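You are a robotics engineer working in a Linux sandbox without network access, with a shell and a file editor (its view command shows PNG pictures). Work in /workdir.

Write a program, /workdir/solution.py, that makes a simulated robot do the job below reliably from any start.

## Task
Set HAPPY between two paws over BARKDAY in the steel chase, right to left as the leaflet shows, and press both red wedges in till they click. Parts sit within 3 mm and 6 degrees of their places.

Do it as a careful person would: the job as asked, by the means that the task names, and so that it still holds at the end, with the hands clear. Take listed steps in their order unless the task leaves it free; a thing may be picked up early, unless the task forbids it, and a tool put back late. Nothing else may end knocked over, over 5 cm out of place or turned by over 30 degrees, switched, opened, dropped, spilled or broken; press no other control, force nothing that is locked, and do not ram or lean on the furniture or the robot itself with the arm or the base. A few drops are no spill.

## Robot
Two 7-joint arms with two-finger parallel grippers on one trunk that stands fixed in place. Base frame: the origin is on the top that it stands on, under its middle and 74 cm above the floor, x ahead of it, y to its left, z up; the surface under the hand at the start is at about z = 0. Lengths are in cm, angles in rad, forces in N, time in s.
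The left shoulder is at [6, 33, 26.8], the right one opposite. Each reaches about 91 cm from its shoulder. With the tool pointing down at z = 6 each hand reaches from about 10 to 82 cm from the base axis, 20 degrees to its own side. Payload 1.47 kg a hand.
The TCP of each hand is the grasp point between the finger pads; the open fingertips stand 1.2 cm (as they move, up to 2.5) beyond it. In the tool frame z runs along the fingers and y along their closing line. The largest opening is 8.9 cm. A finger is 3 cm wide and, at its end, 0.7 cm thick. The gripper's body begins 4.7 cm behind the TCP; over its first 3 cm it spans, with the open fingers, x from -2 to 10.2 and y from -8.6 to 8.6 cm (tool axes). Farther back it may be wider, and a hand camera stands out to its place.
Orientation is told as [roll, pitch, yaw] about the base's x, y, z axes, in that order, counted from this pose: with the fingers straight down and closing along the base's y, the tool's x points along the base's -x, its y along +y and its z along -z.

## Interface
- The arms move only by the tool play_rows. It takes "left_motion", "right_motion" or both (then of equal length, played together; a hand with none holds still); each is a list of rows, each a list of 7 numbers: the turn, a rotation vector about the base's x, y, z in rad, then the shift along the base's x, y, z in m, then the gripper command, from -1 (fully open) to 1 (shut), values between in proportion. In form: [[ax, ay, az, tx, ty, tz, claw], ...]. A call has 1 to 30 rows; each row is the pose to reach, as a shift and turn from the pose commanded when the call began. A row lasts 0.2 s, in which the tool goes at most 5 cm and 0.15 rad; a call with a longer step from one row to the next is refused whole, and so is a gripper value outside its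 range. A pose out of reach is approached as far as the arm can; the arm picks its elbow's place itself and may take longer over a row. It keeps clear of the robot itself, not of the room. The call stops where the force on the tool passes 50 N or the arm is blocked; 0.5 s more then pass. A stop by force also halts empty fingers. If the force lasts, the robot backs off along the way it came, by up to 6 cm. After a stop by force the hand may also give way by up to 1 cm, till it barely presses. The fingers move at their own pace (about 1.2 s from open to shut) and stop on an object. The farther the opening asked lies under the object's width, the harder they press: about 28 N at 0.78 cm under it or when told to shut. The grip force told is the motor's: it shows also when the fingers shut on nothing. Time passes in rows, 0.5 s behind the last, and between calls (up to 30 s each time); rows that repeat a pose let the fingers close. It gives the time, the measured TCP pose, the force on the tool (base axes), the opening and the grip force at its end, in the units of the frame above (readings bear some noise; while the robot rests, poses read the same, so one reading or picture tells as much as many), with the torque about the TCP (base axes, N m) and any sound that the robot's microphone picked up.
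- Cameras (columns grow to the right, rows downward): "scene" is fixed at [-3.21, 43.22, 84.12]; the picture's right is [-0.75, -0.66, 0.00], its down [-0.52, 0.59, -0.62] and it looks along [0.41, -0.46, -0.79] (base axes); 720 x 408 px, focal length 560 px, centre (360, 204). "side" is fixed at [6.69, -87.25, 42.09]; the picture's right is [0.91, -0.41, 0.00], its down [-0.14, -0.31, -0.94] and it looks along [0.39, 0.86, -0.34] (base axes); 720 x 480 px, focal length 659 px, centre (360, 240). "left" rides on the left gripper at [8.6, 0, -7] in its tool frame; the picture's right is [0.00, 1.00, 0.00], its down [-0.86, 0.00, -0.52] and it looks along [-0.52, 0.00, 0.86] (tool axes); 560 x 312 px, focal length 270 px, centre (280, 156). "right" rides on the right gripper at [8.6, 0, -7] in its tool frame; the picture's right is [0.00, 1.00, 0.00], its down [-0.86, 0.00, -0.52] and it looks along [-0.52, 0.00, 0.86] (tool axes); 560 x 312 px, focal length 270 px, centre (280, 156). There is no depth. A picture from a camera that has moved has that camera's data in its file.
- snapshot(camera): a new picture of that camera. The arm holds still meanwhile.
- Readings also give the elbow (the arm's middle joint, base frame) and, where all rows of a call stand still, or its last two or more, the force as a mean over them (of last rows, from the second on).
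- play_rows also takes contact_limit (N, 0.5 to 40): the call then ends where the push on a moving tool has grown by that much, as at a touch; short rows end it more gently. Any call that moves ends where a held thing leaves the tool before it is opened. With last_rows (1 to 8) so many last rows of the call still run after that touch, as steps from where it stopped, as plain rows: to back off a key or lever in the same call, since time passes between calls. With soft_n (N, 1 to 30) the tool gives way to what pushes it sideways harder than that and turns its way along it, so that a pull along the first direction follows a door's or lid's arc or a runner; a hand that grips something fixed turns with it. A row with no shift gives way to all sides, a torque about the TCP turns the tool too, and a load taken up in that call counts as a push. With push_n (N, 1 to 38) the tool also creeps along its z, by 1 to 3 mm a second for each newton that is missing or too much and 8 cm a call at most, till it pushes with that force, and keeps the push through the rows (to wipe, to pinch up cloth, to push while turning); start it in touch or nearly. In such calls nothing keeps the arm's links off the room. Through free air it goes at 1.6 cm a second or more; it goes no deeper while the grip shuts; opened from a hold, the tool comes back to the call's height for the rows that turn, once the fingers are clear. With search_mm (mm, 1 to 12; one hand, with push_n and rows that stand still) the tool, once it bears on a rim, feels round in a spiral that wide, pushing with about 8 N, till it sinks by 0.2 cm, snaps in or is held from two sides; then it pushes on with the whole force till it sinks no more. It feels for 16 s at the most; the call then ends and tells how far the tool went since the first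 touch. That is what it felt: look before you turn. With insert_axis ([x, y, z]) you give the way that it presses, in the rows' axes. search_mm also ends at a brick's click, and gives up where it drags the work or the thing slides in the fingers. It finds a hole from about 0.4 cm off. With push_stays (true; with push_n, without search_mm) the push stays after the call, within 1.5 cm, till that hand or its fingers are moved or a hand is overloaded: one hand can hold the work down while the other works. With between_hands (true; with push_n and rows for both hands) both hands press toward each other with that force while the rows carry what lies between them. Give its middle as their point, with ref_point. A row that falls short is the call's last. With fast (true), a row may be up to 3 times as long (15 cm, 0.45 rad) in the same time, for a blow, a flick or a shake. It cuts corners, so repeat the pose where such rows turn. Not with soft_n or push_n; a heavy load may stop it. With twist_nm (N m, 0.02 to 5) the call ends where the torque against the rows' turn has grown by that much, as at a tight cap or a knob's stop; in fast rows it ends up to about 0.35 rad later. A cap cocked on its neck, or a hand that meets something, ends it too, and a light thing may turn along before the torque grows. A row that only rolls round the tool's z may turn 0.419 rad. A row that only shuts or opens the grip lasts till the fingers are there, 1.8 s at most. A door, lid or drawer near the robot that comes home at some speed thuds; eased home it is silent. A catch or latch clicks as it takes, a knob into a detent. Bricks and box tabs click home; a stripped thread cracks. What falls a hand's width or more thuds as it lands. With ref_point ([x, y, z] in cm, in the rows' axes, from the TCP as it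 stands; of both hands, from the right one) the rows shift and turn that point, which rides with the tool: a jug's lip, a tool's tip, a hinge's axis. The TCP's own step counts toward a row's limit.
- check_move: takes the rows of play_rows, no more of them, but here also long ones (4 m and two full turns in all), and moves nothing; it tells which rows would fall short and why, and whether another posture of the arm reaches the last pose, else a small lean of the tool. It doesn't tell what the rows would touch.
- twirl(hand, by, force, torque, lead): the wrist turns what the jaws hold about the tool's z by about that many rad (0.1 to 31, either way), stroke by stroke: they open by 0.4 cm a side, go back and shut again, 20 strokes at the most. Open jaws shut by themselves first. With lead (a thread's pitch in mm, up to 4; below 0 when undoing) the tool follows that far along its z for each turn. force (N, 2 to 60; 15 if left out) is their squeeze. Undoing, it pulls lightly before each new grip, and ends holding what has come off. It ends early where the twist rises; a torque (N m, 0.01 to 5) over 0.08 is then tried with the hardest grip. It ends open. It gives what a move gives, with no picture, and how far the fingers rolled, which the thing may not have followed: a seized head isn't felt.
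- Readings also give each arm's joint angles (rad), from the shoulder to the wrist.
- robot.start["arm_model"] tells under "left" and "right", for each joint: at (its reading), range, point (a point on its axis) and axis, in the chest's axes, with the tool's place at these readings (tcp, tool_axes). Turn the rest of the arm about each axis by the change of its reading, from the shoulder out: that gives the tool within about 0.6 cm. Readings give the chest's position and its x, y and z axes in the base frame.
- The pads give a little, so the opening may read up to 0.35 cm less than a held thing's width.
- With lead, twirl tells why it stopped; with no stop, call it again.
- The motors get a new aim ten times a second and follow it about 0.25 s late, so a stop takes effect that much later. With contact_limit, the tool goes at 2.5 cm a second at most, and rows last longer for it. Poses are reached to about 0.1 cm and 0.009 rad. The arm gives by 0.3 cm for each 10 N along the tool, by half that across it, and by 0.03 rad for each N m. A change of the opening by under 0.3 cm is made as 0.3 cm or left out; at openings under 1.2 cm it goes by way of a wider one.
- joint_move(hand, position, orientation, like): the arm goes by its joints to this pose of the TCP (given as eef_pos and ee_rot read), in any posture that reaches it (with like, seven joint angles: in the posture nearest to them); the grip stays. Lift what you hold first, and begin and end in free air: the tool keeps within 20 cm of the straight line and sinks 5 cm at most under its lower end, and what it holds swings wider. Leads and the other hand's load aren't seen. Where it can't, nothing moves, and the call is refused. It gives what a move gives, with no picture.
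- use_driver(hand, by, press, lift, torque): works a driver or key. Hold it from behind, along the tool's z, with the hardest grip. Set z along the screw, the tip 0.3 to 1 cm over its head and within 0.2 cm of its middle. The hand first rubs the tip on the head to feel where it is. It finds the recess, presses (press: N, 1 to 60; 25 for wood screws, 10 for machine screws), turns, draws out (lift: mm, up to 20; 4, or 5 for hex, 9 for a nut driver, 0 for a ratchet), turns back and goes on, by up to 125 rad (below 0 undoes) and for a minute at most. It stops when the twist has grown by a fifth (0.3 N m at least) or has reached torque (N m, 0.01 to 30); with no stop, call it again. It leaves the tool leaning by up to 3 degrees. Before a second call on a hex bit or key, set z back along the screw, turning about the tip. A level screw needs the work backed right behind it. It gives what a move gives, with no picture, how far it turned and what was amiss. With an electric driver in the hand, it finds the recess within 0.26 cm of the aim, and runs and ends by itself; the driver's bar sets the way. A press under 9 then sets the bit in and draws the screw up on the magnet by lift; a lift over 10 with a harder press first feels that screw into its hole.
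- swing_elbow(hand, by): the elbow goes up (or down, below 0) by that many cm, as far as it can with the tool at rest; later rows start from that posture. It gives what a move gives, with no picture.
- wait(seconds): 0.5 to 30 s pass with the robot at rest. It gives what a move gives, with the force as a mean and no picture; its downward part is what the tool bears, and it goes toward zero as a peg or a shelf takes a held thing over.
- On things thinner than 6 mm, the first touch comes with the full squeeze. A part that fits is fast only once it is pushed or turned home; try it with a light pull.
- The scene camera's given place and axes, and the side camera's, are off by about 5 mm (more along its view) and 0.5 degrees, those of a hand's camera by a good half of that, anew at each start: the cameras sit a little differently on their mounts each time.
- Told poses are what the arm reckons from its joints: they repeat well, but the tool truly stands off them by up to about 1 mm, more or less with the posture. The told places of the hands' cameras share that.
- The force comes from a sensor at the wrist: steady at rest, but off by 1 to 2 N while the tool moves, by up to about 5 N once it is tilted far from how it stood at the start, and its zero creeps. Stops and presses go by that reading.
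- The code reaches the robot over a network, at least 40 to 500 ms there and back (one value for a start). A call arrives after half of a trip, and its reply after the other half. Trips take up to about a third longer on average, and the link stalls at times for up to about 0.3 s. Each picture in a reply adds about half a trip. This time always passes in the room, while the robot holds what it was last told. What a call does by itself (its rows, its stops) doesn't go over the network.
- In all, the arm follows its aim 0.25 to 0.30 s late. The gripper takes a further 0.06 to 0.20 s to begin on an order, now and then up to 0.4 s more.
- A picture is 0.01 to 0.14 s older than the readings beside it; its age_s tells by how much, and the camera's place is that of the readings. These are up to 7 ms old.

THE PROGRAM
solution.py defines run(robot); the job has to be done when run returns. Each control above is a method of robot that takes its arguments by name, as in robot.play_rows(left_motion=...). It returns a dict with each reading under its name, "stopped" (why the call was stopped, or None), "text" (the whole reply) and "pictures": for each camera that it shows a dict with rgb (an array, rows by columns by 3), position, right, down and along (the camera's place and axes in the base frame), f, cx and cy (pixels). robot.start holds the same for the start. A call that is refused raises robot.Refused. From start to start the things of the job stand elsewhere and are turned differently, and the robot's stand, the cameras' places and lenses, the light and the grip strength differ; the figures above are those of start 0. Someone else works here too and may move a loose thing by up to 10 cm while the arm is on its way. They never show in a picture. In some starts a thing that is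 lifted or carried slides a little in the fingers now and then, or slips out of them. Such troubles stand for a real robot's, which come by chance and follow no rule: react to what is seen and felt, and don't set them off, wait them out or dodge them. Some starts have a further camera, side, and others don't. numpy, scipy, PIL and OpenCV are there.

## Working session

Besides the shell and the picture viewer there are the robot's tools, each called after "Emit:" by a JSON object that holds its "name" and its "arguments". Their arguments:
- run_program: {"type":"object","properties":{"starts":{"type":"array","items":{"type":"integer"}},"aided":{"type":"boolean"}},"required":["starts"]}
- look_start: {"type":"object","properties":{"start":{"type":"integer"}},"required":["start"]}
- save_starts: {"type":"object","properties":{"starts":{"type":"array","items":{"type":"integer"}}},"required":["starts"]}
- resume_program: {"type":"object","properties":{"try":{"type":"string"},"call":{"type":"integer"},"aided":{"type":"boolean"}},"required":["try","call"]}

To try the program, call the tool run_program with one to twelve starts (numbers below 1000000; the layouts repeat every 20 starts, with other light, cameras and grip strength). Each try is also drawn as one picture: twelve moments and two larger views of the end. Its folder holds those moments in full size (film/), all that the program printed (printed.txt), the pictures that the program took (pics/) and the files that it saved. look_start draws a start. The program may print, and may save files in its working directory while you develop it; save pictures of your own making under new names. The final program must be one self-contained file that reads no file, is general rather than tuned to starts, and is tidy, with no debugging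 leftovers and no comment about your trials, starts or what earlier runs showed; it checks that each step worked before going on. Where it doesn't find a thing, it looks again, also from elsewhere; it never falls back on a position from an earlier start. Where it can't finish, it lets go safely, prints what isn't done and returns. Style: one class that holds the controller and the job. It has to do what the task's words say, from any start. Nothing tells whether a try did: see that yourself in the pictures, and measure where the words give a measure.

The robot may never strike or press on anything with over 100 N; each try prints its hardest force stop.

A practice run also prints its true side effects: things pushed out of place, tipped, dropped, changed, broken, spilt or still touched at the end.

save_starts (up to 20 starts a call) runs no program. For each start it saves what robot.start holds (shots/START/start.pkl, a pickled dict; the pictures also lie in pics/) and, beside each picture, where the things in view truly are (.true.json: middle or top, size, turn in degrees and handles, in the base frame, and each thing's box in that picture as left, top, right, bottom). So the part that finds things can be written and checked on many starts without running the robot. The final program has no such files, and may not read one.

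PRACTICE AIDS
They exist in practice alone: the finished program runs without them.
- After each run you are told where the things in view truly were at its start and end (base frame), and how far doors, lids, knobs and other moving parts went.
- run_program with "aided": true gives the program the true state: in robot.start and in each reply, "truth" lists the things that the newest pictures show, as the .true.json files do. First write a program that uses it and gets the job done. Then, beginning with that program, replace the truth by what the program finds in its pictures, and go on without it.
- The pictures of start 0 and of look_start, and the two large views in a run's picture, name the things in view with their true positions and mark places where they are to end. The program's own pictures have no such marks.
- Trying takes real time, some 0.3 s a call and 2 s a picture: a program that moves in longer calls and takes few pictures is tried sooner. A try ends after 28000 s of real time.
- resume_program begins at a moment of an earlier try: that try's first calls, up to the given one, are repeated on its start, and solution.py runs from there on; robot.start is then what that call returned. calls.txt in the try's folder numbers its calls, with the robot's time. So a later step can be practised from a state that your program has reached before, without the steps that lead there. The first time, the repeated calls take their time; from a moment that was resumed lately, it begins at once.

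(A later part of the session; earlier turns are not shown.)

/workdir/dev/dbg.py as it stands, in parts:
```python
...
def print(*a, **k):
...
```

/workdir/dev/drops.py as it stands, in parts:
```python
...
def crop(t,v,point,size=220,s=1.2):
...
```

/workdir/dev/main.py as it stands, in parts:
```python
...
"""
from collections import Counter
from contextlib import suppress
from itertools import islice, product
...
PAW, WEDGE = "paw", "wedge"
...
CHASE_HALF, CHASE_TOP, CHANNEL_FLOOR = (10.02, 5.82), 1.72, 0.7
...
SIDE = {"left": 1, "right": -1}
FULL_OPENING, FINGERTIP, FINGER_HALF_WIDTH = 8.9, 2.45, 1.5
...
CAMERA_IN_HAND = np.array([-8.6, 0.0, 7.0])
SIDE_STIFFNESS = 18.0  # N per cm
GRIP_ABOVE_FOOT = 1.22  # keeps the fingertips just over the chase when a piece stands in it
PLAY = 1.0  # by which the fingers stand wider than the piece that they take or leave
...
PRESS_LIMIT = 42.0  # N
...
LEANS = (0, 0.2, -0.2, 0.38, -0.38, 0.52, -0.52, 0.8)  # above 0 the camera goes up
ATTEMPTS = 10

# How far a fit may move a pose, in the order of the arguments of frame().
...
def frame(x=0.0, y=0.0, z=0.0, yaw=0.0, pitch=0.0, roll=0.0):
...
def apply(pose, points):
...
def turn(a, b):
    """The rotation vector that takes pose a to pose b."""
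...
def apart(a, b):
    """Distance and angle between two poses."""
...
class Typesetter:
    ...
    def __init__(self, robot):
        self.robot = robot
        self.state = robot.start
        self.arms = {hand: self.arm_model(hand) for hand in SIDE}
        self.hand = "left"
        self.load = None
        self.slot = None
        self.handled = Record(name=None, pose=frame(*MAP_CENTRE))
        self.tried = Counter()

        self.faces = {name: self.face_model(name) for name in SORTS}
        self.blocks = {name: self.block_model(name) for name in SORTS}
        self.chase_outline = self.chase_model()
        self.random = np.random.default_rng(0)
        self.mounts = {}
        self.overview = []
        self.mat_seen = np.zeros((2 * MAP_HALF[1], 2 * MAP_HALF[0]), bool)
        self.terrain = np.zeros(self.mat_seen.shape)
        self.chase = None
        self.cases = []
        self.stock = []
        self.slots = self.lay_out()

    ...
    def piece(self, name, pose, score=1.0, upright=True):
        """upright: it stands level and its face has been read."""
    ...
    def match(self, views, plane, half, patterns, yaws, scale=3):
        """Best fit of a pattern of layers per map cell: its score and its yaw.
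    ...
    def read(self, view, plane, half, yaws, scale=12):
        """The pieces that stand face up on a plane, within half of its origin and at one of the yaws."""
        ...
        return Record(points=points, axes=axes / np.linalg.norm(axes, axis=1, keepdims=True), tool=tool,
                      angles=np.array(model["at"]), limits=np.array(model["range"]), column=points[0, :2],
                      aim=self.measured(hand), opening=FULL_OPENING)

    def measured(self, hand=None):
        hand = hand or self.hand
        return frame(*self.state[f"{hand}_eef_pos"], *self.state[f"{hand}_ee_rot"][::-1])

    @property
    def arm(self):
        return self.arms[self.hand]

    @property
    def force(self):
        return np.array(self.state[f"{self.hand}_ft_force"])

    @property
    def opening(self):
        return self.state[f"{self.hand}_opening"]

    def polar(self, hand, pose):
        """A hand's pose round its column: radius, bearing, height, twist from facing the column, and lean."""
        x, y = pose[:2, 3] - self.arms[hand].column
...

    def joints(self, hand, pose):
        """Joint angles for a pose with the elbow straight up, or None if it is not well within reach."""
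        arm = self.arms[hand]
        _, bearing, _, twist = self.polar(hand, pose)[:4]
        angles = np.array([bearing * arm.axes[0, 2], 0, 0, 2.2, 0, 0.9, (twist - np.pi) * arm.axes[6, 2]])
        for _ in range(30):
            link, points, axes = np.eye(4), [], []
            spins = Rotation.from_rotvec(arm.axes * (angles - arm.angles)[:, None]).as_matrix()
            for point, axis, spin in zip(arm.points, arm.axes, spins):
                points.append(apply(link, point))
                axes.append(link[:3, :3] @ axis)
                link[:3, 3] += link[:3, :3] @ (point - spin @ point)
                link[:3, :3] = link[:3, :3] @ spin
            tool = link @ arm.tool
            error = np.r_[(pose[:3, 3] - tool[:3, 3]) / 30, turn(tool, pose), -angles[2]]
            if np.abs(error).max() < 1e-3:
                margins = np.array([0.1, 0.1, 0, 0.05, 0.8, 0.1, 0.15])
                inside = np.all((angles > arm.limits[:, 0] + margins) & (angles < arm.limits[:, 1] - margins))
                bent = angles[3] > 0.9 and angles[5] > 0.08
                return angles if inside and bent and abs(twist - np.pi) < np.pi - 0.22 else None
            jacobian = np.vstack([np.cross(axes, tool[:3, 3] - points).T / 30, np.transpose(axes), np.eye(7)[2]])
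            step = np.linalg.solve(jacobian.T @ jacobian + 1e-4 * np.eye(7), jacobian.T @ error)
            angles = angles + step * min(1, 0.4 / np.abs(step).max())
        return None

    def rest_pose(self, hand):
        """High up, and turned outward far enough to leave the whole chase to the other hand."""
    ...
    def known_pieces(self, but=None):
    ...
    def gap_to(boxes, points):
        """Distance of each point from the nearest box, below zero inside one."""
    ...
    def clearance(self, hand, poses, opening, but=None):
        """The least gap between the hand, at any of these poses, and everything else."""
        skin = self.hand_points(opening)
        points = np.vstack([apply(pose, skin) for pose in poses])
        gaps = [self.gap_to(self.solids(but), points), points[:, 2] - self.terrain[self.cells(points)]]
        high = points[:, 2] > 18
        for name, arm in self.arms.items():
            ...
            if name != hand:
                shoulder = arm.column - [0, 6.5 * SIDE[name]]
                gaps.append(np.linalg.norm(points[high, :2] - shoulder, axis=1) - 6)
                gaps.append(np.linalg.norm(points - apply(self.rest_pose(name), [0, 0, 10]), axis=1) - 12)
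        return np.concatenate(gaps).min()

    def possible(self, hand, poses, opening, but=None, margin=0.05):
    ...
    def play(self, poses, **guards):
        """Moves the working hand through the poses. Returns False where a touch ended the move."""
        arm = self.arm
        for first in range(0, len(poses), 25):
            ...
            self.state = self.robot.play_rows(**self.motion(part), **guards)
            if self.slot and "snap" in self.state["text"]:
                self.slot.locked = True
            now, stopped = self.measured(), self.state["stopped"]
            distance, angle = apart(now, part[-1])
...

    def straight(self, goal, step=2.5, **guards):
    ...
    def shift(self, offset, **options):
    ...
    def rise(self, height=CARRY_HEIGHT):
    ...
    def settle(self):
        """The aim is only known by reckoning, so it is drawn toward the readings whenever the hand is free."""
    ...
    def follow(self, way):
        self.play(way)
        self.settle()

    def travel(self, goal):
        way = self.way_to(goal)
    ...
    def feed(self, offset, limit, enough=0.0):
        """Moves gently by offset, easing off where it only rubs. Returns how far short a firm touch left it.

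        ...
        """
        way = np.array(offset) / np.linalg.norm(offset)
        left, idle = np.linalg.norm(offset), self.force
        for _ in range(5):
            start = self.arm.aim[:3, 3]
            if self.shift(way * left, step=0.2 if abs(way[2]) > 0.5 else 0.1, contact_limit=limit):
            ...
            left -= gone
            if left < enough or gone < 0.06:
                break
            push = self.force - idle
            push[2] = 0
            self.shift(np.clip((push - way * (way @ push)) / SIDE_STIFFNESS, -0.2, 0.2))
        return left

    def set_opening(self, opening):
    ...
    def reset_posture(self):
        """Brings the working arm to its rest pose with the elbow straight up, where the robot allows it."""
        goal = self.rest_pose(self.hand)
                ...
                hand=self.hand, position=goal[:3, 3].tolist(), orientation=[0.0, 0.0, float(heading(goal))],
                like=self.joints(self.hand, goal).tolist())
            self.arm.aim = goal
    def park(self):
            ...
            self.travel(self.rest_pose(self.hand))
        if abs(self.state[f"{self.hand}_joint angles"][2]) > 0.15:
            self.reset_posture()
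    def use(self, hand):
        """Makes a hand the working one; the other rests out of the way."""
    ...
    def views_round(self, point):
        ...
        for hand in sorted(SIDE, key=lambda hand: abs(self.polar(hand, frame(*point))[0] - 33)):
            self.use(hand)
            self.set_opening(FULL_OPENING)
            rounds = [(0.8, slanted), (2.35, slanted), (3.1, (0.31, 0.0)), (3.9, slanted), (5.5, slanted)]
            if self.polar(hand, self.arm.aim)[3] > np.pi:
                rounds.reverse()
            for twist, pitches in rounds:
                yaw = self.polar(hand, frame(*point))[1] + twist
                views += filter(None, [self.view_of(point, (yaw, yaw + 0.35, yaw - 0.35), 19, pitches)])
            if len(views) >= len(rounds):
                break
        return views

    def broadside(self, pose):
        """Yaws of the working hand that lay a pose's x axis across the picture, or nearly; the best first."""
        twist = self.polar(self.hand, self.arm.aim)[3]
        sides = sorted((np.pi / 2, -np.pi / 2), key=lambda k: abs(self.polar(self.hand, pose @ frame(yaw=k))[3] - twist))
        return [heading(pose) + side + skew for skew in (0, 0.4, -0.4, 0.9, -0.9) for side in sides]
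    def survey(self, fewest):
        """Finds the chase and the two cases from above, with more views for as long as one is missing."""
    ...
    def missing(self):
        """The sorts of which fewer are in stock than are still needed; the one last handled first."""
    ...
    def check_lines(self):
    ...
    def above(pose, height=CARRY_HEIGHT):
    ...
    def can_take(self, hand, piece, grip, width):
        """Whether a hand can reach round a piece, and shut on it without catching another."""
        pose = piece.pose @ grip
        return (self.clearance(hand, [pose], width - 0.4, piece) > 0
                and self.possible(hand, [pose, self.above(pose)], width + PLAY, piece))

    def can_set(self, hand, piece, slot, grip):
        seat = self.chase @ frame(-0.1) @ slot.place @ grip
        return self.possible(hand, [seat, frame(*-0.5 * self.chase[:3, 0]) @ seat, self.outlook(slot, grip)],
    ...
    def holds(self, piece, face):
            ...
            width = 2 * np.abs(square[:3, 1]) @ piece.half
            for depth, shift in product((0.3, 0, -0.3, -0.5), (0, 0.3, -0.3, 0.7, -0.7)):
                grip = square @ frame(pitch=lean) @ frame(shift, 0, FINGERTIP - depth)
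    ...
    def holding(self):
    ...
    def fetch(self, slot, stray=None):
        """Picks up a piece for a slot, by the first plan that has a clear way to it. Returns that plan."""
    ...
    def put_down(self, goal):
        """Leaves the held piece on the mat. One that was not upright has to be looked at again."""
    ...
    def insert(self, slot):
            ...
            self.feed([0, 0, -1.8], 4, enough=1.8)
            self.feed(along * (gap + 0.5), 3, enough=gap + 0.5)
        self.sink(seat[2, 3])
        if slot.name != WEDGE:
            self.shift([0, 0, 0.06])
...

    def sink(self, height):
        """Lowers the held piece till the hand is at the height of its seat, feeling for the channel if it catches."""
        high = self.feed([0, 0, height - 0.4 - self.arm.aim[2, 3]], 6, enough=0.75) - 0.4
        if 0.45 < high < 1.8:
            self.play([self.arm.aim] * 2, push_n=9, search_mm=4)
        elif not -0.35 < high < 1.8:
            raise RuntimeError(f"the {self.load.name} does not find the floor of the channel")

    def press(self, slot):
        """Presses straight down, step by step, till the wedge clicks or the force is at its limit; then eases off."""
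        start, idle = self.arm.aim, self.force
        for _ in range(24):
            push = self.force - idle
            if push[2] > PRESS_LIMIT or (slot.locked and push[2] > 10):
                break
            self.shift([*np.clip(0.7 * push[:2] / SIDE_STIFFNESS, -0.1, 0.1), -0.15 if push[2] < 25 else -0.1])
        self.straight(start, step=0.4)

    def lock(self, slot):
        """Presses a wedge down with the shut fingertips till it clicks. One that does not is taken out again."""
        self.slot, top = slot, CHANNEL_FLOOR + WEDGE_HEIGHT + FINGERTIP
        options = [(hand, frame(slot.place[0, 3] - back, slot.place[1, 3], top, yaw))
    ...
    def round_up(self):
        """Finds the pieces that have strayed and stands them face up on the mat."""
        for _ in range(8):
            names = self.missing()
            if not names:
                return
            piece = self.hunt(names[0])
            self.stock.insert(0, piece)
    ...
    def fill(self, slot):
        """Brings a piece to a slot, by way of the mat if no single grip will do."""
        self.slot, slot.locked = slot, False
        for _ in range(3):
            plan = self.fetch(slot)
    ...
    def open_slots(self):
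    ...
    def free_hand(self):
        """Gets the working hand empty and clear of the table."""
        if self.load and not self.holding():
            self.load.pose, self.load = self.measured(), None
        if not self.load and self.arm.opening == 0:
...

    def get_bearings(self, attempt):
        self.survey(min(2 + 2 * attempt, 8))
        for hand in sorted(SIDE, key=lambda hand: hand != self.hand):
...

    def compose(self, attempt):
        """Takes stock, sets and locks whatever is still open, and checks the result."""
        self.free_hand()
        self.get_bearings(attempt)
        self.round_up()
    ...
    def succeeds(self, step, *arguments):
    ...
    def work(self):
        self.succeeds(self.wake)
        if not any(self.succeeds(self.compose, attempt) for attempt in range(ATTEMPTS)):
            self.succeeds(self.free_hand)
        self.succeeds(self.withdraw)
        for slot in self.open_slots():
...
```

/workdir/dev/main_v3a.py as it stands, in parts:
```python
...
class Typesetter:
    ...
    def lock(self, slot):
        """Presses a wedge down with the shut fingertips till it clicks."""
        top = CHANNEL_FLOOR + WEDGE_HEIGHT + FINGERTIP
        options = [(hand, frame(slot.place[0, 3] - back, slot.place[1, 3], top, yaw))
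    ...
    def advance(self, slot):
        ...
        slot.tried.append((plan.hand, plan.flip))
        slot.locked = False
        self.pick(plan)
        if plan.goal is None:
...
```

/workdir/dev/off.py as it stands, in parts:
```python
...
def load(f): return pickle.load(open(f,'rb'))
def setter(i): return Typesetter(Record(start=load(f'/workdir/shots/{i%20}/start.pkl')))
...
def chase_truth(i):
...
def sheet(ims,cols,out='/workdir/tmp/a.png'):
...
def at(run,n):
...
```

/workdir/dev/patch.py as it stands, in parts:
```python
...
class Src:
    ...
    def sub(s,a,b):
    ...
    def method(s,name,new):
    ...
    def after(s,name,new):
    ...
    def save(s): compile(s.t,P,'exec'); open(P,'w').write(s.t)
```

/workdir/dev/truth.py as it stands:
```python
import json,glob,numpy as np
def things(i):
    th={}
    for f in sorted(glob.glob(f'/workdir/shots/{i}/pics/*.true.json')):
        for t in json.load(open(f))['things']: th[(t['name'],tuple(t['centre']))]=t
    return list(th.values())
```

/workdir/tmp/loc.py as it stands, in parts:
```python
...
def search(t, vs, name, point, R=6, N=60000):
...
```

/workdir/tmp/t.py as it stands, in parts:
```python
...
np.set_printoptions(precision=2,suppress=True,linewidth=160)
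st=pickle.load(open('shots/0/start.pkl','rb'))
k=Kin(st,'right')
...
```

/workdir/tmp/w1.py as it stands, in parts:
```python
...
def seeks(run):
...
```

```bash
cd /workdir; export PYTHONPATH=dev:tmp:$PYTHONPATH; c() { cut -c1-170 | sed 's/compose>//; s/ j3 [-0-9.]*//'; }; sed -n '586,600p' runs/021_start50/log.txt | c; grep -n "PIC" runs/021_start50/log.txt | sed -n '75,100p' | awk '{printf "%s:%s ", $3,$5}'; cat > tmp/g7.py <<'EOF'
from w1 import *
import drops as DD
run='021_start50'; S=list(seeks(run)); ims=[]
for n in [63,64,*S[0][2]]+[S[2][2][-1]+k for k in (2,3)]+S[3][2][:3]:
    t,v,d=at(run,n); im=DD.crop(t,v,[39.3,-6.7,2.5],130,2.2); cv2.putText(im,f'{n}',(3,14),0,0.5,(255,255,0)); ims.append(im)
sheet(ims,4)
EOF
python tmp/g7.py
```

```text
#478 854.2 r round_up>fetch [39.22 -6.77 11.64] [-0.    0.1  -2.35] F [0.3, 0.0, -0.1] op 3.48 
#479 858.2 r round_up>fetch [39.67 -6.78 10.45] [-0.    0.38  2.52] F [0.4, 0.3, 0.0] op 3.48 
== PLAN wedge ('right', 3) from [ 40.07  -7.02   2.05 -35.67] up [0.91 0.   0.42] [42.72  1.86 -0.    0.38] goal [ 23.   -14.     1.13 -69.99] up [0.12 0.   0.99] [24.49 
#480 859.6 r round_up>fetch>pick [39.68 -6.74  7.26] [-0.    0.38  2.52] F [0.5, 0.1, 0.1] op 3.48 
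#481 862.6 r fetch>pick>feed [39.71 -6.75  5.06] [-0.    0.38  2.52] F [0.3, 0.3, 0.0] op 3.48 
   feed left 0.0
#482 863.8 r fetch>pick>set_opening [39.65 -6.84  5.02] [0.   0.38 2.52] F [-1.4, -1.7, 0.5] op 2.52 
#483 866.2 r fetch>pick>feed [39.71 -6.74  6.53] [-0.    0.38  2.52] F [0.4, 0.3, -0.1] op 2.52 
   feed left 0.0
#484 867.9 r round_up>fetch>pick [39.67 -6.76 10.53] [-0.    0.38  2.52] F [0.3, 0.3, -0.4] op 2.52 
#486 872.0 r round_up>put_down>travel [ 23.78 -16.22  10.47] [-0.   -0.64  1.92] F [0.2, 0.2, -0.5] op 2.52 
#487 873.2 r round_up>put_down [ 23.75 -16.14   6.56] [-0.   -0.64  1.92] F [0.4, 0.5, -0.4] op 2.52 
#488 878.1 r round_up>put_down>feed [ 23.79 -16.2    2.92] [-0.   -0.64  1.92] F [-0.4, -0.9, 2.7] op 2.52 TOUCH
   feed left 0.25
#489 879.1 r put_down>release>set_opening [ 23.78 -16.19   2.91] [-0.   -0.64  1.92] F [0.1, 0.1, 0.0] op 3.56 
075:proof_read>find_chase>view_of 076:hunt>views_round>view_of 077:hunt>views_round>view_of 078:hunt>views_round>view_of 079:hunt>views_round>view_of 080:hunt>views_round>view_of 081:hunt>views_round>view_of 082:hunt>views_round>view_of 083:hunt>views_round>view_of 084:hunt>views_round>view_of 085:hunt>views_round>view_of 086:hunt>views_round>view_of 087:hunt>views_round>view_of 088:hunt>views_round>view_of 089:hunt>views_round>view_of 090:hunt>views_round>view_of 091:fill>fetch>pick 092:compose>fill>insert 093:proof_read>find_chase>view_of 094:proof_read>find_chase>view_of 095:proof_read>find_chase>view_of 096:compose>get_bearings>survey 097:compose>get_bearings>survey 098:compose>get_bearings>survey 099:compose>get_bearings>survey 100:compose>get_bearings>survey 
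```

View /workdir/tmp/a.png

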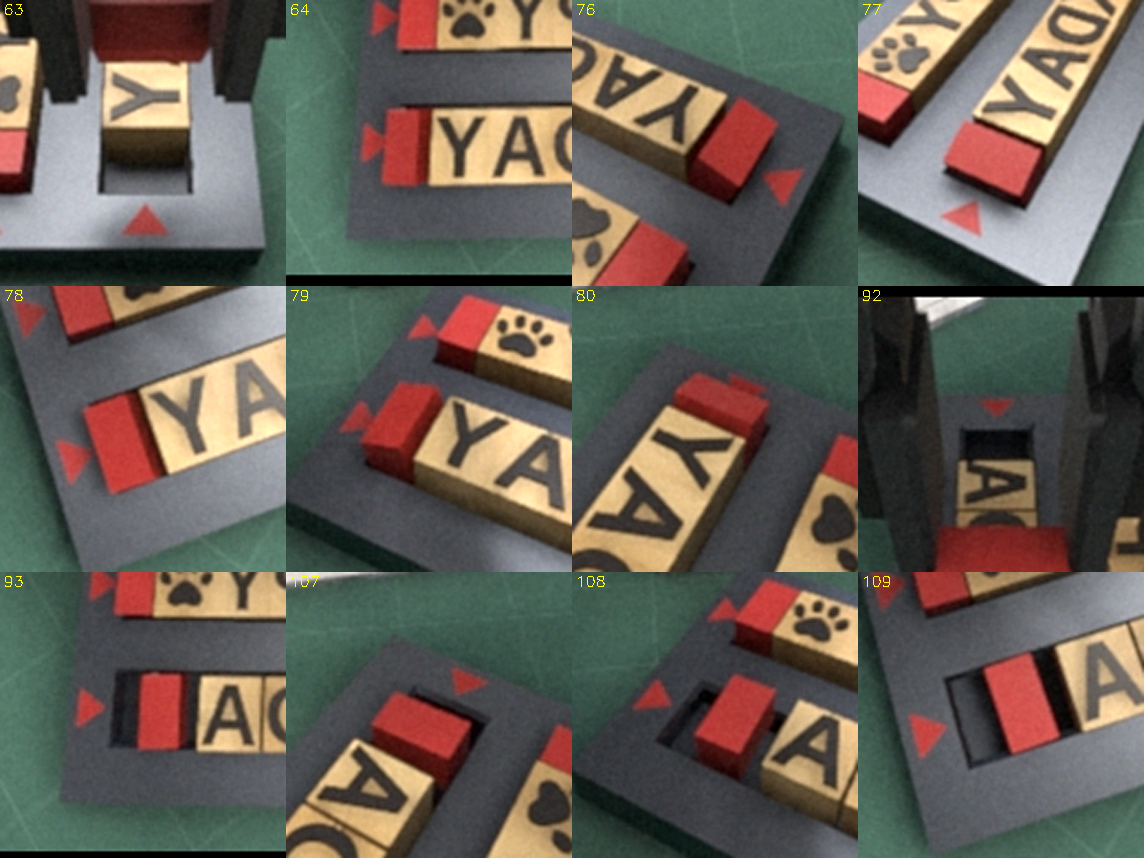

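```bash
cd /workdir; export PYTHONPATH=dev:tmp:$PYTHONPATH; cat > tmp/g8.py <<'EOF'
from off import *
import re
for f in sorted(glob.glob('runs/019*/log.txt')+glob.glob('runs/021*/log.txt')):
    L=open(f).read().split('\n'); run=f.split('/')[1]
    for k,l in enumerate(L):
        if l.startswith('== PLAN wedge') and 'goal None' in l:
            seg=[]
            for m in L[k+1:k+60]:
                if m.startswith(('== PLAN','!!')): break
                seg.append(m)
                if m.startswith('   proof'): break
            pic=[int(m[1]) for x in seg if (m:=re.search(r'PIC (\d+) .*insert',x))]
            if not pic or not any('release' in x for x in seg): continue
            t,v,d=at(run,pic[0]); C=np.linalg.inv(t.chase); rows=[]
            for x in seg:
                m=re.match(r'#\d+ [\d.]+ (\w) (\S*(?:insert|sink)\S*) \[(.*?)\] \[(.*?)\] F \[(.*?)\]',x)
                if m and ('feed' in m[2] or 'set_opening' in m[2]) and 'travel' not in m[2]:
                    p=apply(C,np.array(m[3].split(),float)); F=C[:3,:3]@np.array(m[5].split(','),float); rows.append('%.2f,%.2f z%.2f F%.1f,%.1f,%.1f'%(p[0],abs(p[1]),p[2],*F))
            pr=re.findall(r'None|\(-?[\d.]+, -?[\d.]+\)',seg[-1]) if seg[-1].startswith('   proof') else []
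            sc=re.findall(r'wedge:([\d./]+)',' '.join(x for x in seg[-4:] if 'read' in x))
            print(run[4:],m and m[1] or '',' | '.join(rows[1:]),'=>',pr[-2:])
EOF
python tmp/g8.py | cut -c1-200
```

```text
start22   => ['None', 'None']
start22   => ['(-0.12, 0.07)', 'None']
start22   => ['(-0.11, 0.05)', '(-0.16, -0.07)']
start23   => []
start23   => ['(-0.14, 0.12)', 'None']
start23   => ['(-0.11, 0.03)', '(-0.12, -0.03)']
start24   => ['(-0.05, 0.06)', 'None']
start24   => ['(-0.12, 0.03)', '(-0.16, 0.02)']
start28   => ['(-0.13, 0.07)', 'None']
start28   => ['(-0.1, 0.04)', '(-0.1, -0.03)']
start32   => ['(-0.13, -0.03)', 'None']
start32   => ['(-0.1, -0.01)', '(-0.15, -0.09)']
start33   => ['(-0.1, -0.02)', 'None']
start33   => ['(-0.08, 0.0)', '(-0.14, -0.09)']
start41  -7.94,2.38 z5.73 F-2.8,0.5,0.4 | -7.98,2.35 z5.31 F-2.5,0.3,1.0 | -7.95,2.35 z5.31 F-3.4,0.4,1.3 | -7.95,2.35 z5.26 F-2.9,0.2,-0.2 | -8.14,2.39 z4.50 F-0.9,0.2,0.2 => ['(-0.12, 0.03)', 'None'
start41  -8.37,2.44 z5.75 F-2.1,0.4,0.3 | -8.36,2.39 z4.50 F-2.0,0.2,0.6 | -8.30,2.38 z4.47 F-0.3,0.1,0.0 => ['(-0.08, 0.01)', '(-0.09, -0.03)']
start43  -8.20,2.41 z5.85 F-1.7,0.6,-0.2 | -8.22,2.35 z4.49 F-0.7,0.1,0.7 | -8.15,2.41 z4.51 F0.6,0.4,-0.1 => ['(-0.13, 0.07)', 'None']
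start43  -8.14,2.36 z5.81 F-0.8,0.3,0.0 | -8.17,2.48 z4.48 F-0.4,-0.0,0.6 | -8.08,2.40 z4.48 F0.8,0.2,-0.1 => ['(-0.1, 0.06)', '(-0.15, -0.01)']
start44  -8.06,2.35 z5.89 F-1.8,-0.6,-0.2 | -8.13,2.32 z4.48 F-1.1,-0.2,1.5 | -8.07,2.38 z4.48 F-0.5,-0.7,0.3 => ['(-0.15, 0.07)', 'None']
start44  -8.02,2.33 z5.87 F-1.4,-0.2,0.1 | -8.08,2.35 z4.48 F-1.0,0.0,0.9 | -7.98,2.31 z4.50 F0.3,0.1,0.5 => ['(-0.1, 0.03)', '(-0.17, 0.02)']
start46  -8.13,2.35 z5.83 F-2.2,0.0,0.5 | -8.20,2.34 z4.52 F-1.7,0.1,1.5 | -8.11,2.41 z4.51 F-0.8,0.3,0.6 => ['(-0.18, 0.05)', 'None']
start46  -8.22,2.52 z5.80 F-1.7,-0.1,0.2 | -8.26,2.49 z4.62 F-1.6,0.1,0.8 | -8.20,2.51 z4.57 F0.3,-0.1,0.2 => ['(-0.12, 0.05)', '(-0.14, -0.09)']
start47  -8.25,2.35 z5.85 F-1.5,1.0,0.1 | -8.26,2.48 z4.55 F-1.2,0.8,1.3 | -8.23,2.41 z4.55 F0.3,0.7,0.5 => ['(-0.18, 0.1)', 'None']
start47  -8.03,2.32 z5.85 F-0.8,1.1,0.2 | -8.09,2.33 z4.49 F-0.0,0.6,0.4 | -8.03,2.31 z4.45 F1.0,1.0,0.3 => ['(-0.14, 0.04)', '(-0.16, -0.08)']
start48  -8.27,2.58 z5.75 F-1.7,-0.6,0.2 | -8.27,2.54 z4.45 F-1.6,-0.8,1.2 | -8.18,2.58 z4.44 F0.3,-0.6,-0.1 => ['(-0.14, 0.05)', 'None']
start48  -8.05,2.45 z5.88 F-1.3,0.3,-0.2 | -8.08,2.47 z4.51 F-0.6,0.6,0.1 | -7.96,2.43 z4.51 F0.6,0.5,-0.3 => ['(-0.09, 0.04)', '(-0.11, -0.02)']
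start50  -8.38,2.38 z5.85 F-2.0,-0.2,-0.2 | -8.39,2.41 z4.50 F-1.3,-0.2,0.8 | -8.30,2.37 z4.47 F-0.3,-0.1,-0.2 => ['(-0.16, 0.08)', 'None']
start50  -8.33,2.35 z5.84 F-2.0,-0.1,-0.1 | -8.38,2.33 z4.47 F-1.5,-0.1,0.7 | -8.29,2.34 z4.48 F-0.3,-0.1,-0.1 => ['(-0.12, 0.06)', 'None']
start50  -7.92,2.58 z5.78 F-0.0,-0.1,-0.3 | -7.96,2.52 z4.83 F0.0,0.3,0.4 | -7.96,2.52 z4.83 F0.1,0.1,0.1 | -7.96,2.52 z4.83 F0.1,0.6,0.7 | -7.48,2.16 z4.70 F-0.1,0.0,-0.1 => ['(-0.13, 0.07)', 'None']
start50  -8.29,2.53 z5.74 F-1.9,-0.0,-0.3 | -8.31,2.55 z5.14 F-1.7,0.3,-0.9 | -8.32,2.56 z5.15 F-1.5,0.2,-0.8 | -8.31,2.49 z4.53 F-1.5,0.2,0.4 | -8.21,2.52 z4.53 F-0.2,0.2,-0.1 => ['(-0.13, 0.08)', '(
start53  -8.14,2.52 z5.84 F-1.5,0.1,0.2 | -8.20,2.51 z4.47 F-1.1,0.2,1.5 | -8.08,2.51 z4.48 F0.2,0.3,0.0 => ['(-0.09, -0.04)', 'None']
start53  -8.14,2.38 z5.79 F-1.9,0.3,0.0 | -8.18,2.37 z4.47 F-0.9,0.1,1.3 | -8.09,2.39 z4.49 F0.3,0.5,0.0 => ['(-0.07, 0.01)', '(-0.11, -0.08)']
start55  -8.19,2.39 z5.85 F-2.0,0.2,-0.5 | -8.26,2.41 z4.48 F-2.3,0.4,0.2 | -8.26,2.41 z4.48 F-0.5,0.4,-1.1 => ['(-0.14, 0.07)', 'None']
start55  -8.20,2.38 z5.83 F-2.0,0.2,-0.4 | -8.21,2.37 z4.50 F-1.2,0.9,0.6 | -8.17,2.47 z4.51 F-0.3,0.5,-0.9 => ['(-0.11, 0.03)', '(-0.17, -0.03)']
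start58  -8.35,2.40 z5.83 F-2.1,-0.3,0.6 | -8.40,2.40 z4.51 F-1.3,-0.1,0.8 | -8.30,2.39 z4.51 F-0.0,-0.4,0.2 => ['(-0.17, 0.05)', 'None']
start58  -8.25,2.41 z5.80 F-1.8,0.0,0.5 | -8.27,2.41 z4.51 F-1.6,0.0,0.9 | -8.17,2.41 z4.48 F-0.1,-0.2,0.4 => ['(-0.1, 0.04)', '(-0.17, -0.07)']
start59  -8.09,2.22 z5.87 F-1.2,-0.0,0.1 | -8.15,2.25 z4.49 F-1.0,0.2,1.2 | -8.14,2.25 z4.47 F0.1,0.1,0.4 => ['(-0.13, 0.07)', 'None']
start59  -7.99,2.19 z5.87 F-2.8,-0.5,0.9 | -8.04,2.30 z4.51 F-1.7,-0.5,1.2 | -8.04,2.30 z4.50 F0.2,-0.1,0.5 => ['(-0.12, 0.04)', '(-0.15, -0.08)']
```

```bash
cd /workdir; export PYTHONPATH=dev:tmp:$PYTHONPATH; cp dev/main.py dev/main_v4a.py; cat > tmp/p5.py <<'EOF'
from patch import Src
s=Src()
s.sub('from collections import Counter\n','import re\nfrom collections import Counter\n')
s.sub("SIDE_STIFFNESS = 18.0  # N per cm","STIFFNESS = 18.0  # N per cm")
s.sub("ATTEMPTS = 10\n","REST_SWING = -0.22  # of the third joint: turns a resting arm's shoulder out of the other hand's way\nPATIENCE = 9  # setbacks in a row without a gain\n")
s.sub("        self.slot = None\n","        self.idle = np.zeros(3)\n")
# rest posture
s.sub('''    def joints(self, hand, pose):
        """Joint angles for a pose with the elbow straight up, or None if it is not well within reach."""''','''    def joints(self, hand, pose, swing=0.0):
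        """Joint angles for a pose with the third joint at swing, or None if it is not well within reach."""''')
s.sub("turn(tool, pose), -angles[2]]","turn(tool, pose), swing - angles[2]]")
s.sub("to its rest pose with the elbow straight up, where","to its rest pose and posture, where")
s.sub("like=self.joints(self.hand, goal).tolist())","like=self.joints(self.hand, goal, REST_SWING).tolist())")
s.sub('''joint angles"][2]) > 0.15:''','''joint angles"][2] - REST_SWING) > 0.1:''')
s.sub('''                shoulder = arm.column - [0, 6.5 * SIDE[name]]
                gaps.append(np.linalg.norm(points[high, :2] - shoulder, axis=1) - 6)
                gaps.append(np.linalg.norm(points - apply(self.rest_pose(name), [0, 0, 10]), axis=1) - 12)
''','''                rest = self.rest_pose(name)
                across = self.polar(name, rest)[1] - SIDE[name] * (np.pi / 2 - REST_SWING)
                shoulder = arm.column + 6.5 * np.array([np.cos(across), np.sin(across)])
                gaps.append(np.linalg.norm(points[high, :2] - shoulder, axis=1) - 5.5)
                gaps.append(np.linalg.norm(points - apply(rest, [0, 0, 10]), axis=1) - 12)
''')
# sounds
s.sub('''            if self.slot and "snap" in self.state["text"]:
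                self.slot.locked = True
''','''            self.listen()
''')
s.after('play','''
    def listen(self):
        """A wedge snaps as it locks and pops as it comes loose; it is the one that the hand is at."""
        for sound in re.findall("snap|pop", self.state["text"]) if self.chase is not None else ():
            wedge = min(self.slots[-2:], key=lambda slot: apart(self.chase @ slot.place, self.measured())[0])
            wedge.locked = sound == "snap"
''')
s.sub('''        self.slot, top = slot, CHANNEL_FLOOR''','''        top = CHANNEL_FLOOR''')
s.sub('''        self.slot, slot.locked = slot, False
''','''        slot.locked = False
''')
# feed / relax
s.sub('''        self.play(way)
        self.settle()
''','''        self.play(way)
        self.settle()
        self.idle = self.force
''')
s.sub('''    @property
    def opening(self):''','''    @property
    def push(self):
        """The force on the working hand, less what its sensor read in free air."""
        return self.force - self.idle

    @property
    def opening(self):''')
s.sub('''        left, idle = np.linalg.norm(offset), self.force
        for _ in range(5):
''','''        left = np.linalg.norm(offset)
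        for touches in range(5):
''')
s.sub('''            if left < enough or gone < 0.06:
                break
            push = self.force - idle
            push[2] = 0
            self.shift(np.clip((push - way * (way @ push)) / SIDE_STIFFNESS, -0.2, 0.2))
        return left
''','''            if left < enough or (touches and gone < 0.06):
                break
            rub = self.push * [1, 1, 0]
            self.shift(np.clip((rub - way * (way @ rub)) / STIFFNESS, -0.2, 0.2))
        return left

    def relax(self):
        """Gives way to whatever pushes the hand, till it barely touches."""
        for _ in range(6):
            if np.linalg.norm(self.push) < 1.2:
                break
            self.shift(0.7 * self.push / STIFFNESS)
        self.settle()
''')
s.method('sink','''
    def sink(self, height):
        """Lowers the held piece till the hand is at the height of its seat, feeling for the channel if it catches."""
        def lower(limit):
            return self.feed([0, 0, height - 0.4 - self.arm.aim[2, 3]], limit, enough=0.75) - 0.4

        high = lower(6)
        if not -0.35 < high < 1.8:
            raise RuntimeError(f"the {self.load.name} does not find the floor of the channel")
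        if high > 0.45 and lower(12) > 0.45:
            self.play([self.arm.aim] * 2, push_n=9, search_mm=4)
        self.relax()
''')
s.sub('''            self.feed(along * (gap + 0.5), 3, enough=gap + 0.5)
''','''            self.feed(along * (gap + 0.5), 3, enough=gap + 0.5)
            self.shift(-0.12 * along)
''')
s.method('press','''
    def press(self, slot):
        """Presses straight down, step by step, till the wedge clicks or the force is at its limit."""
        for _ in range(24):
            push = self.push
            if push[2] > PRESS_LIMIT or (slot.locked and push[2] > 10):
                break
            self.shift([*np.clip(0.7 * push[:2] / STIFFNESS, -0.1, 0.1), -0.15 if push[2] < 25 else -0.1])
''')
s.sub('''        self.use(hand)
        self.check_lines()
        self.arm.opening = 0
        self.travel(self.above(self.chase @ local))
        self.straight(frame(z=1.2) @ self.chase @ local)
        self.feed([0, 0, -1.6], 3, enough=1.6)
        self.press(slot)
        self.rise()
        self.set_opening(4.0)
        if not slot.locked:
            wedge, slot.seen = self.piece(WEDGE, self.chase @ slot.seen, upright=False), None
            self.put_down(self.fetch(slot, wedge).goal)
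            raise RuntimeError("a wedge did not click")
''','''        self.use(hand)
        for _ in range(2):
            self.check_lines()
            self.arm.opening = 0
            self.travel(self.above(self.chase @ local))
            self.straight(frame(z=1.2) @ self.chase @ local)
            self.feed([0, 0, -1.6], 3, enough=1.6)
            self.press(slot)
            self.rise()
            self.set_opening(4.0)
            if slot.locked:
                return
        wedge, slot.seen = self.piece(WEDGE, self.chase @ slot.seen, upright=False), None
        self.put_down(self.fetch(slot, wedge).goal)
        raise RuntimeError("a wedge did not click")
''')
# fingers off the neighbours
s.sub('''        pose = piece.pose @ grip
        return (self.clearance(hand, [pose], width - 0.4, piece) > 0
                and self.possible(hand, [pose, self.above(pose)], width + PLAY, piece))
''','''        pose = piece.pose @ grip
        pads = product(np.linspace(-1, 1, 11) * FINGER_HALF_WIDTH, (-width / 2, width / 2), np.arange(0, 3, 0.3))
        return (self.gap_to(self.known_pieces(piece), apply(pose @ frame(z=-FINGERTIP), list(pads))).min() > 0.3
                and self.clearance(hand, [pose], width, piece) > 0
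                and self.possible(hand, [pose, self.above(pose)], width + PLAY, piece))
''')
s.sub("(0, 0.3, -0.3, 0.7, -0.7)):","(0, 0.3, -0.3, 0.7, -0.7, 1.1, -1.1)):")
s.sub('''        for _ in range(8):
            names = self.missing()
            if not names:
                return
''','''        for rounds in range(8):
            names = self.missing()
            if not names:
                if rounds and self.handled.name:
                    self.check_lines()
                return
''')
s.sub('''        if self.load and not self.holding():
            self.load.pose''','''        if "would meet" in self.state["text"]:
            self.shift([0.7, 0, 0])
        if self.load and not self.holding():
            self.load.pose''')
s.sub('''        """Gets the working hand empty and clear of the table."""''','''        """Gets the working hand clear of the robot's own parts, empty, and clear of the table."""''')
s.sub("    def get_bearings(self, attempt):\n        self.survey(min(2 + 2 * attempt, 8))","    def get_bearings(self, setbacks):\n        self.survey(min(2 + 2 * setbacks, 8))")
s.sub("    def compose(self, attempt):","    def compose(self, setbacks):")
s.sub("self.get_bearings(attempt)","self.get_bearings(setbacks)")
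s.sub('''        if not any(self.succeeds(self.compose, attempt) for attempt in range(ATTEMPTS)):
            self.succeeds(self.free_hand)
''','''        setbacks, fewest = 0, len(self.slots)
        while not self.succeeds(self.compose, setbacks):
            setbacks = 1 if len(self.open_slots()) < fewest else setbacks + 1
            fewest = min(fewest, len(self.open_slots()))
            if setbacks == PATIENCE:
                self.succeeds(self.free_hand)
                break
''')
s.save()
EOF
python tmp/p5.py; grep -n "SIDE_STIFF\|self.slot\b\|ATTEMPTS" dev/main.py
python - <<'EOF'
from off import *
st=load('shots/0/start.pkl'); print('text' in st, repr(st.get('text',''))[-300:])
t=setter(12); t.chase=chase_truth(12)
for h in SIDE: print(h, t.joints(h,t.rest_pose(h),REST_SWING), t.joints(h,t.rest_pose(h)))
for i in range(20):
    t=setter(i); t.chase=chase_truth(i); print(i,[np.round(t.joints(h,t.rest_pose(h),REST_SWING)[[0,2]],2).tolist() for h in SIDE],end='; ')
EOF
(OMP_NUM_THREADS=1 python dev/plans.py 4 12 15 8 & OMP_NUM_THREADS=1 python dev/plans.py 13 7 3 5; wait) | sort -n
```

```text
True , 0.0]\nright_torque: [0.0, 0.0, 0.0]\nright_opening: 8.88\nright_grasp_force: 0.0\nright_joint angles: [1.063, -0.358, -0.375, 2.026, -0.131, 1.452, -2.419]\nright_elbow: [4.89, -38.9, 56.01]\nchest position: [0.0, 0.0, 26.81]\nchest axes: [[1.0, 0.0004, 0.0], [-0.0004, 1.0, 0.0], [0.0, 0.0, 1.0]]'
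left [ 0.21 -0.81 -0.22  2.36 -0.16  1.58  0.2 ] [-0.15 -0.78 -0.    2.36  0.    1.56 -0.  ]
right [ 0.1  -0.81 -0.22  2.36 -0.16  1.58  0.2 ] [-0.26 -0.78 -0.    2.36 -0.    1.56  0.  ]
0 [[0.21, -0.22], [0.14, -0.22]]; 1 [[0.21, -0.22], [0.21, -0.22]]; 2 [[0.21, -0.22], [0.01, -0.22]]; 3 [[0.21, -0.22], [0.21, -0.22]]; 4 [[0.21, -0.22], [0.1, -0.22]]; 5 [[0.21, -0.22], [0.1, -0.22]]; 6 [[0.21, -0.22], [0.16, -0.22]]; 7 [[0.21, -0.22], [0.21, -0.22]]; 8 [[0.21, -0.22], [0.21, -0.22]]; 9 [[0.21, -0.22], [0.21, -0.22]]; 10 [[0.21, -0.22], [0.18, -0.22]]; 11 [[0.21, -0.22], [-0.0, -0.22]]; 12 [[0.21, -0.22], [0.1, -0.22]]; 13 [[0.21, -0.22], [-0.24, -0.22]]; 14 [[0.21, -0.22], [0.21, -0.22]]; 15 [[0.21, -0.22], [0.19, -0.22]]; 16 [[0.21, -0.22], [0.21, -0.22]]; 17 [[0.21, -0.22], [-0.13, -0.22]]; 18 [[0.21, -0.22], [0.13, -0.22]]; 19 [[0.21, -0.22], [0.17, -0.22]]; 3 paw[1111] H[1111]* A[1111] P[1111]* P[1111] Y[1111] paw[1111] B[1111] A[1111] R[1111]* K[1111] D[1111] A[1111]* Y[1111]* wedge[1111] wedge[1111]? 15s
4 paw[1111] H[1111] A[1111] P[1011] P[1000]* Y[1000]* paw[1000]* B[1111] A[1111] R[1111]* K[1111] D[1111] A[1111] Y[1111]* wedge[1000]* wedge[1100]? 14s
5 paw[1101] H[1101] A[1101] P[1101] P[1101] Y[1111] paw[1111] B[1111] A[1111] R[1111] K[1111] D[1111] A[1111] Y[1111] wedge[1111] wedge[1111]? 0s
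7 paw[1111] H[1111]* A[1111] P[1111]* P[1111] Y[1111]* paw[1111] B[1111]* A[1111] R[1111] K[1111]* D[1111] A[1111]* Y[0101]* wedge[1111]* wedge[0101]? 25s
8 paw[0111] H[1111] A[1111] P[1111]* P[1111] Y[1111] paw[1111] B[0111] A[0111] R[0111]* K[0111] D[0111] A[0111] Y[0111]* wedge[1111] wedge[0111]? 6s
12 paw[0100] H[0100]* A[0111] P[1111] P[1111]* Y[1111] paw[1111]* B[0100] A[0100] R[0100]* K[0100]* D[0100]* A[0110]* Y[0110]* wedge[1111] wedge[0110]? 28s
13 paw[1111] H[1111] A[1111] P[1111] P[1111] Y[1111] paw[1111]* B[0100] A[0100] R[0100]* K[0111] D[0111]* A[0111] Y[0111] wedge[1111] wedge[0111]? 6s
15 paw[1110] H[1110] A[1110] P[1110] P[1110] Y[1110] paw[0100]* B[1111] A[1111] R[1111] K[1111] D[1111] A[1111] Y[1111] wedge[0100] wedge[0101]? 2s
```

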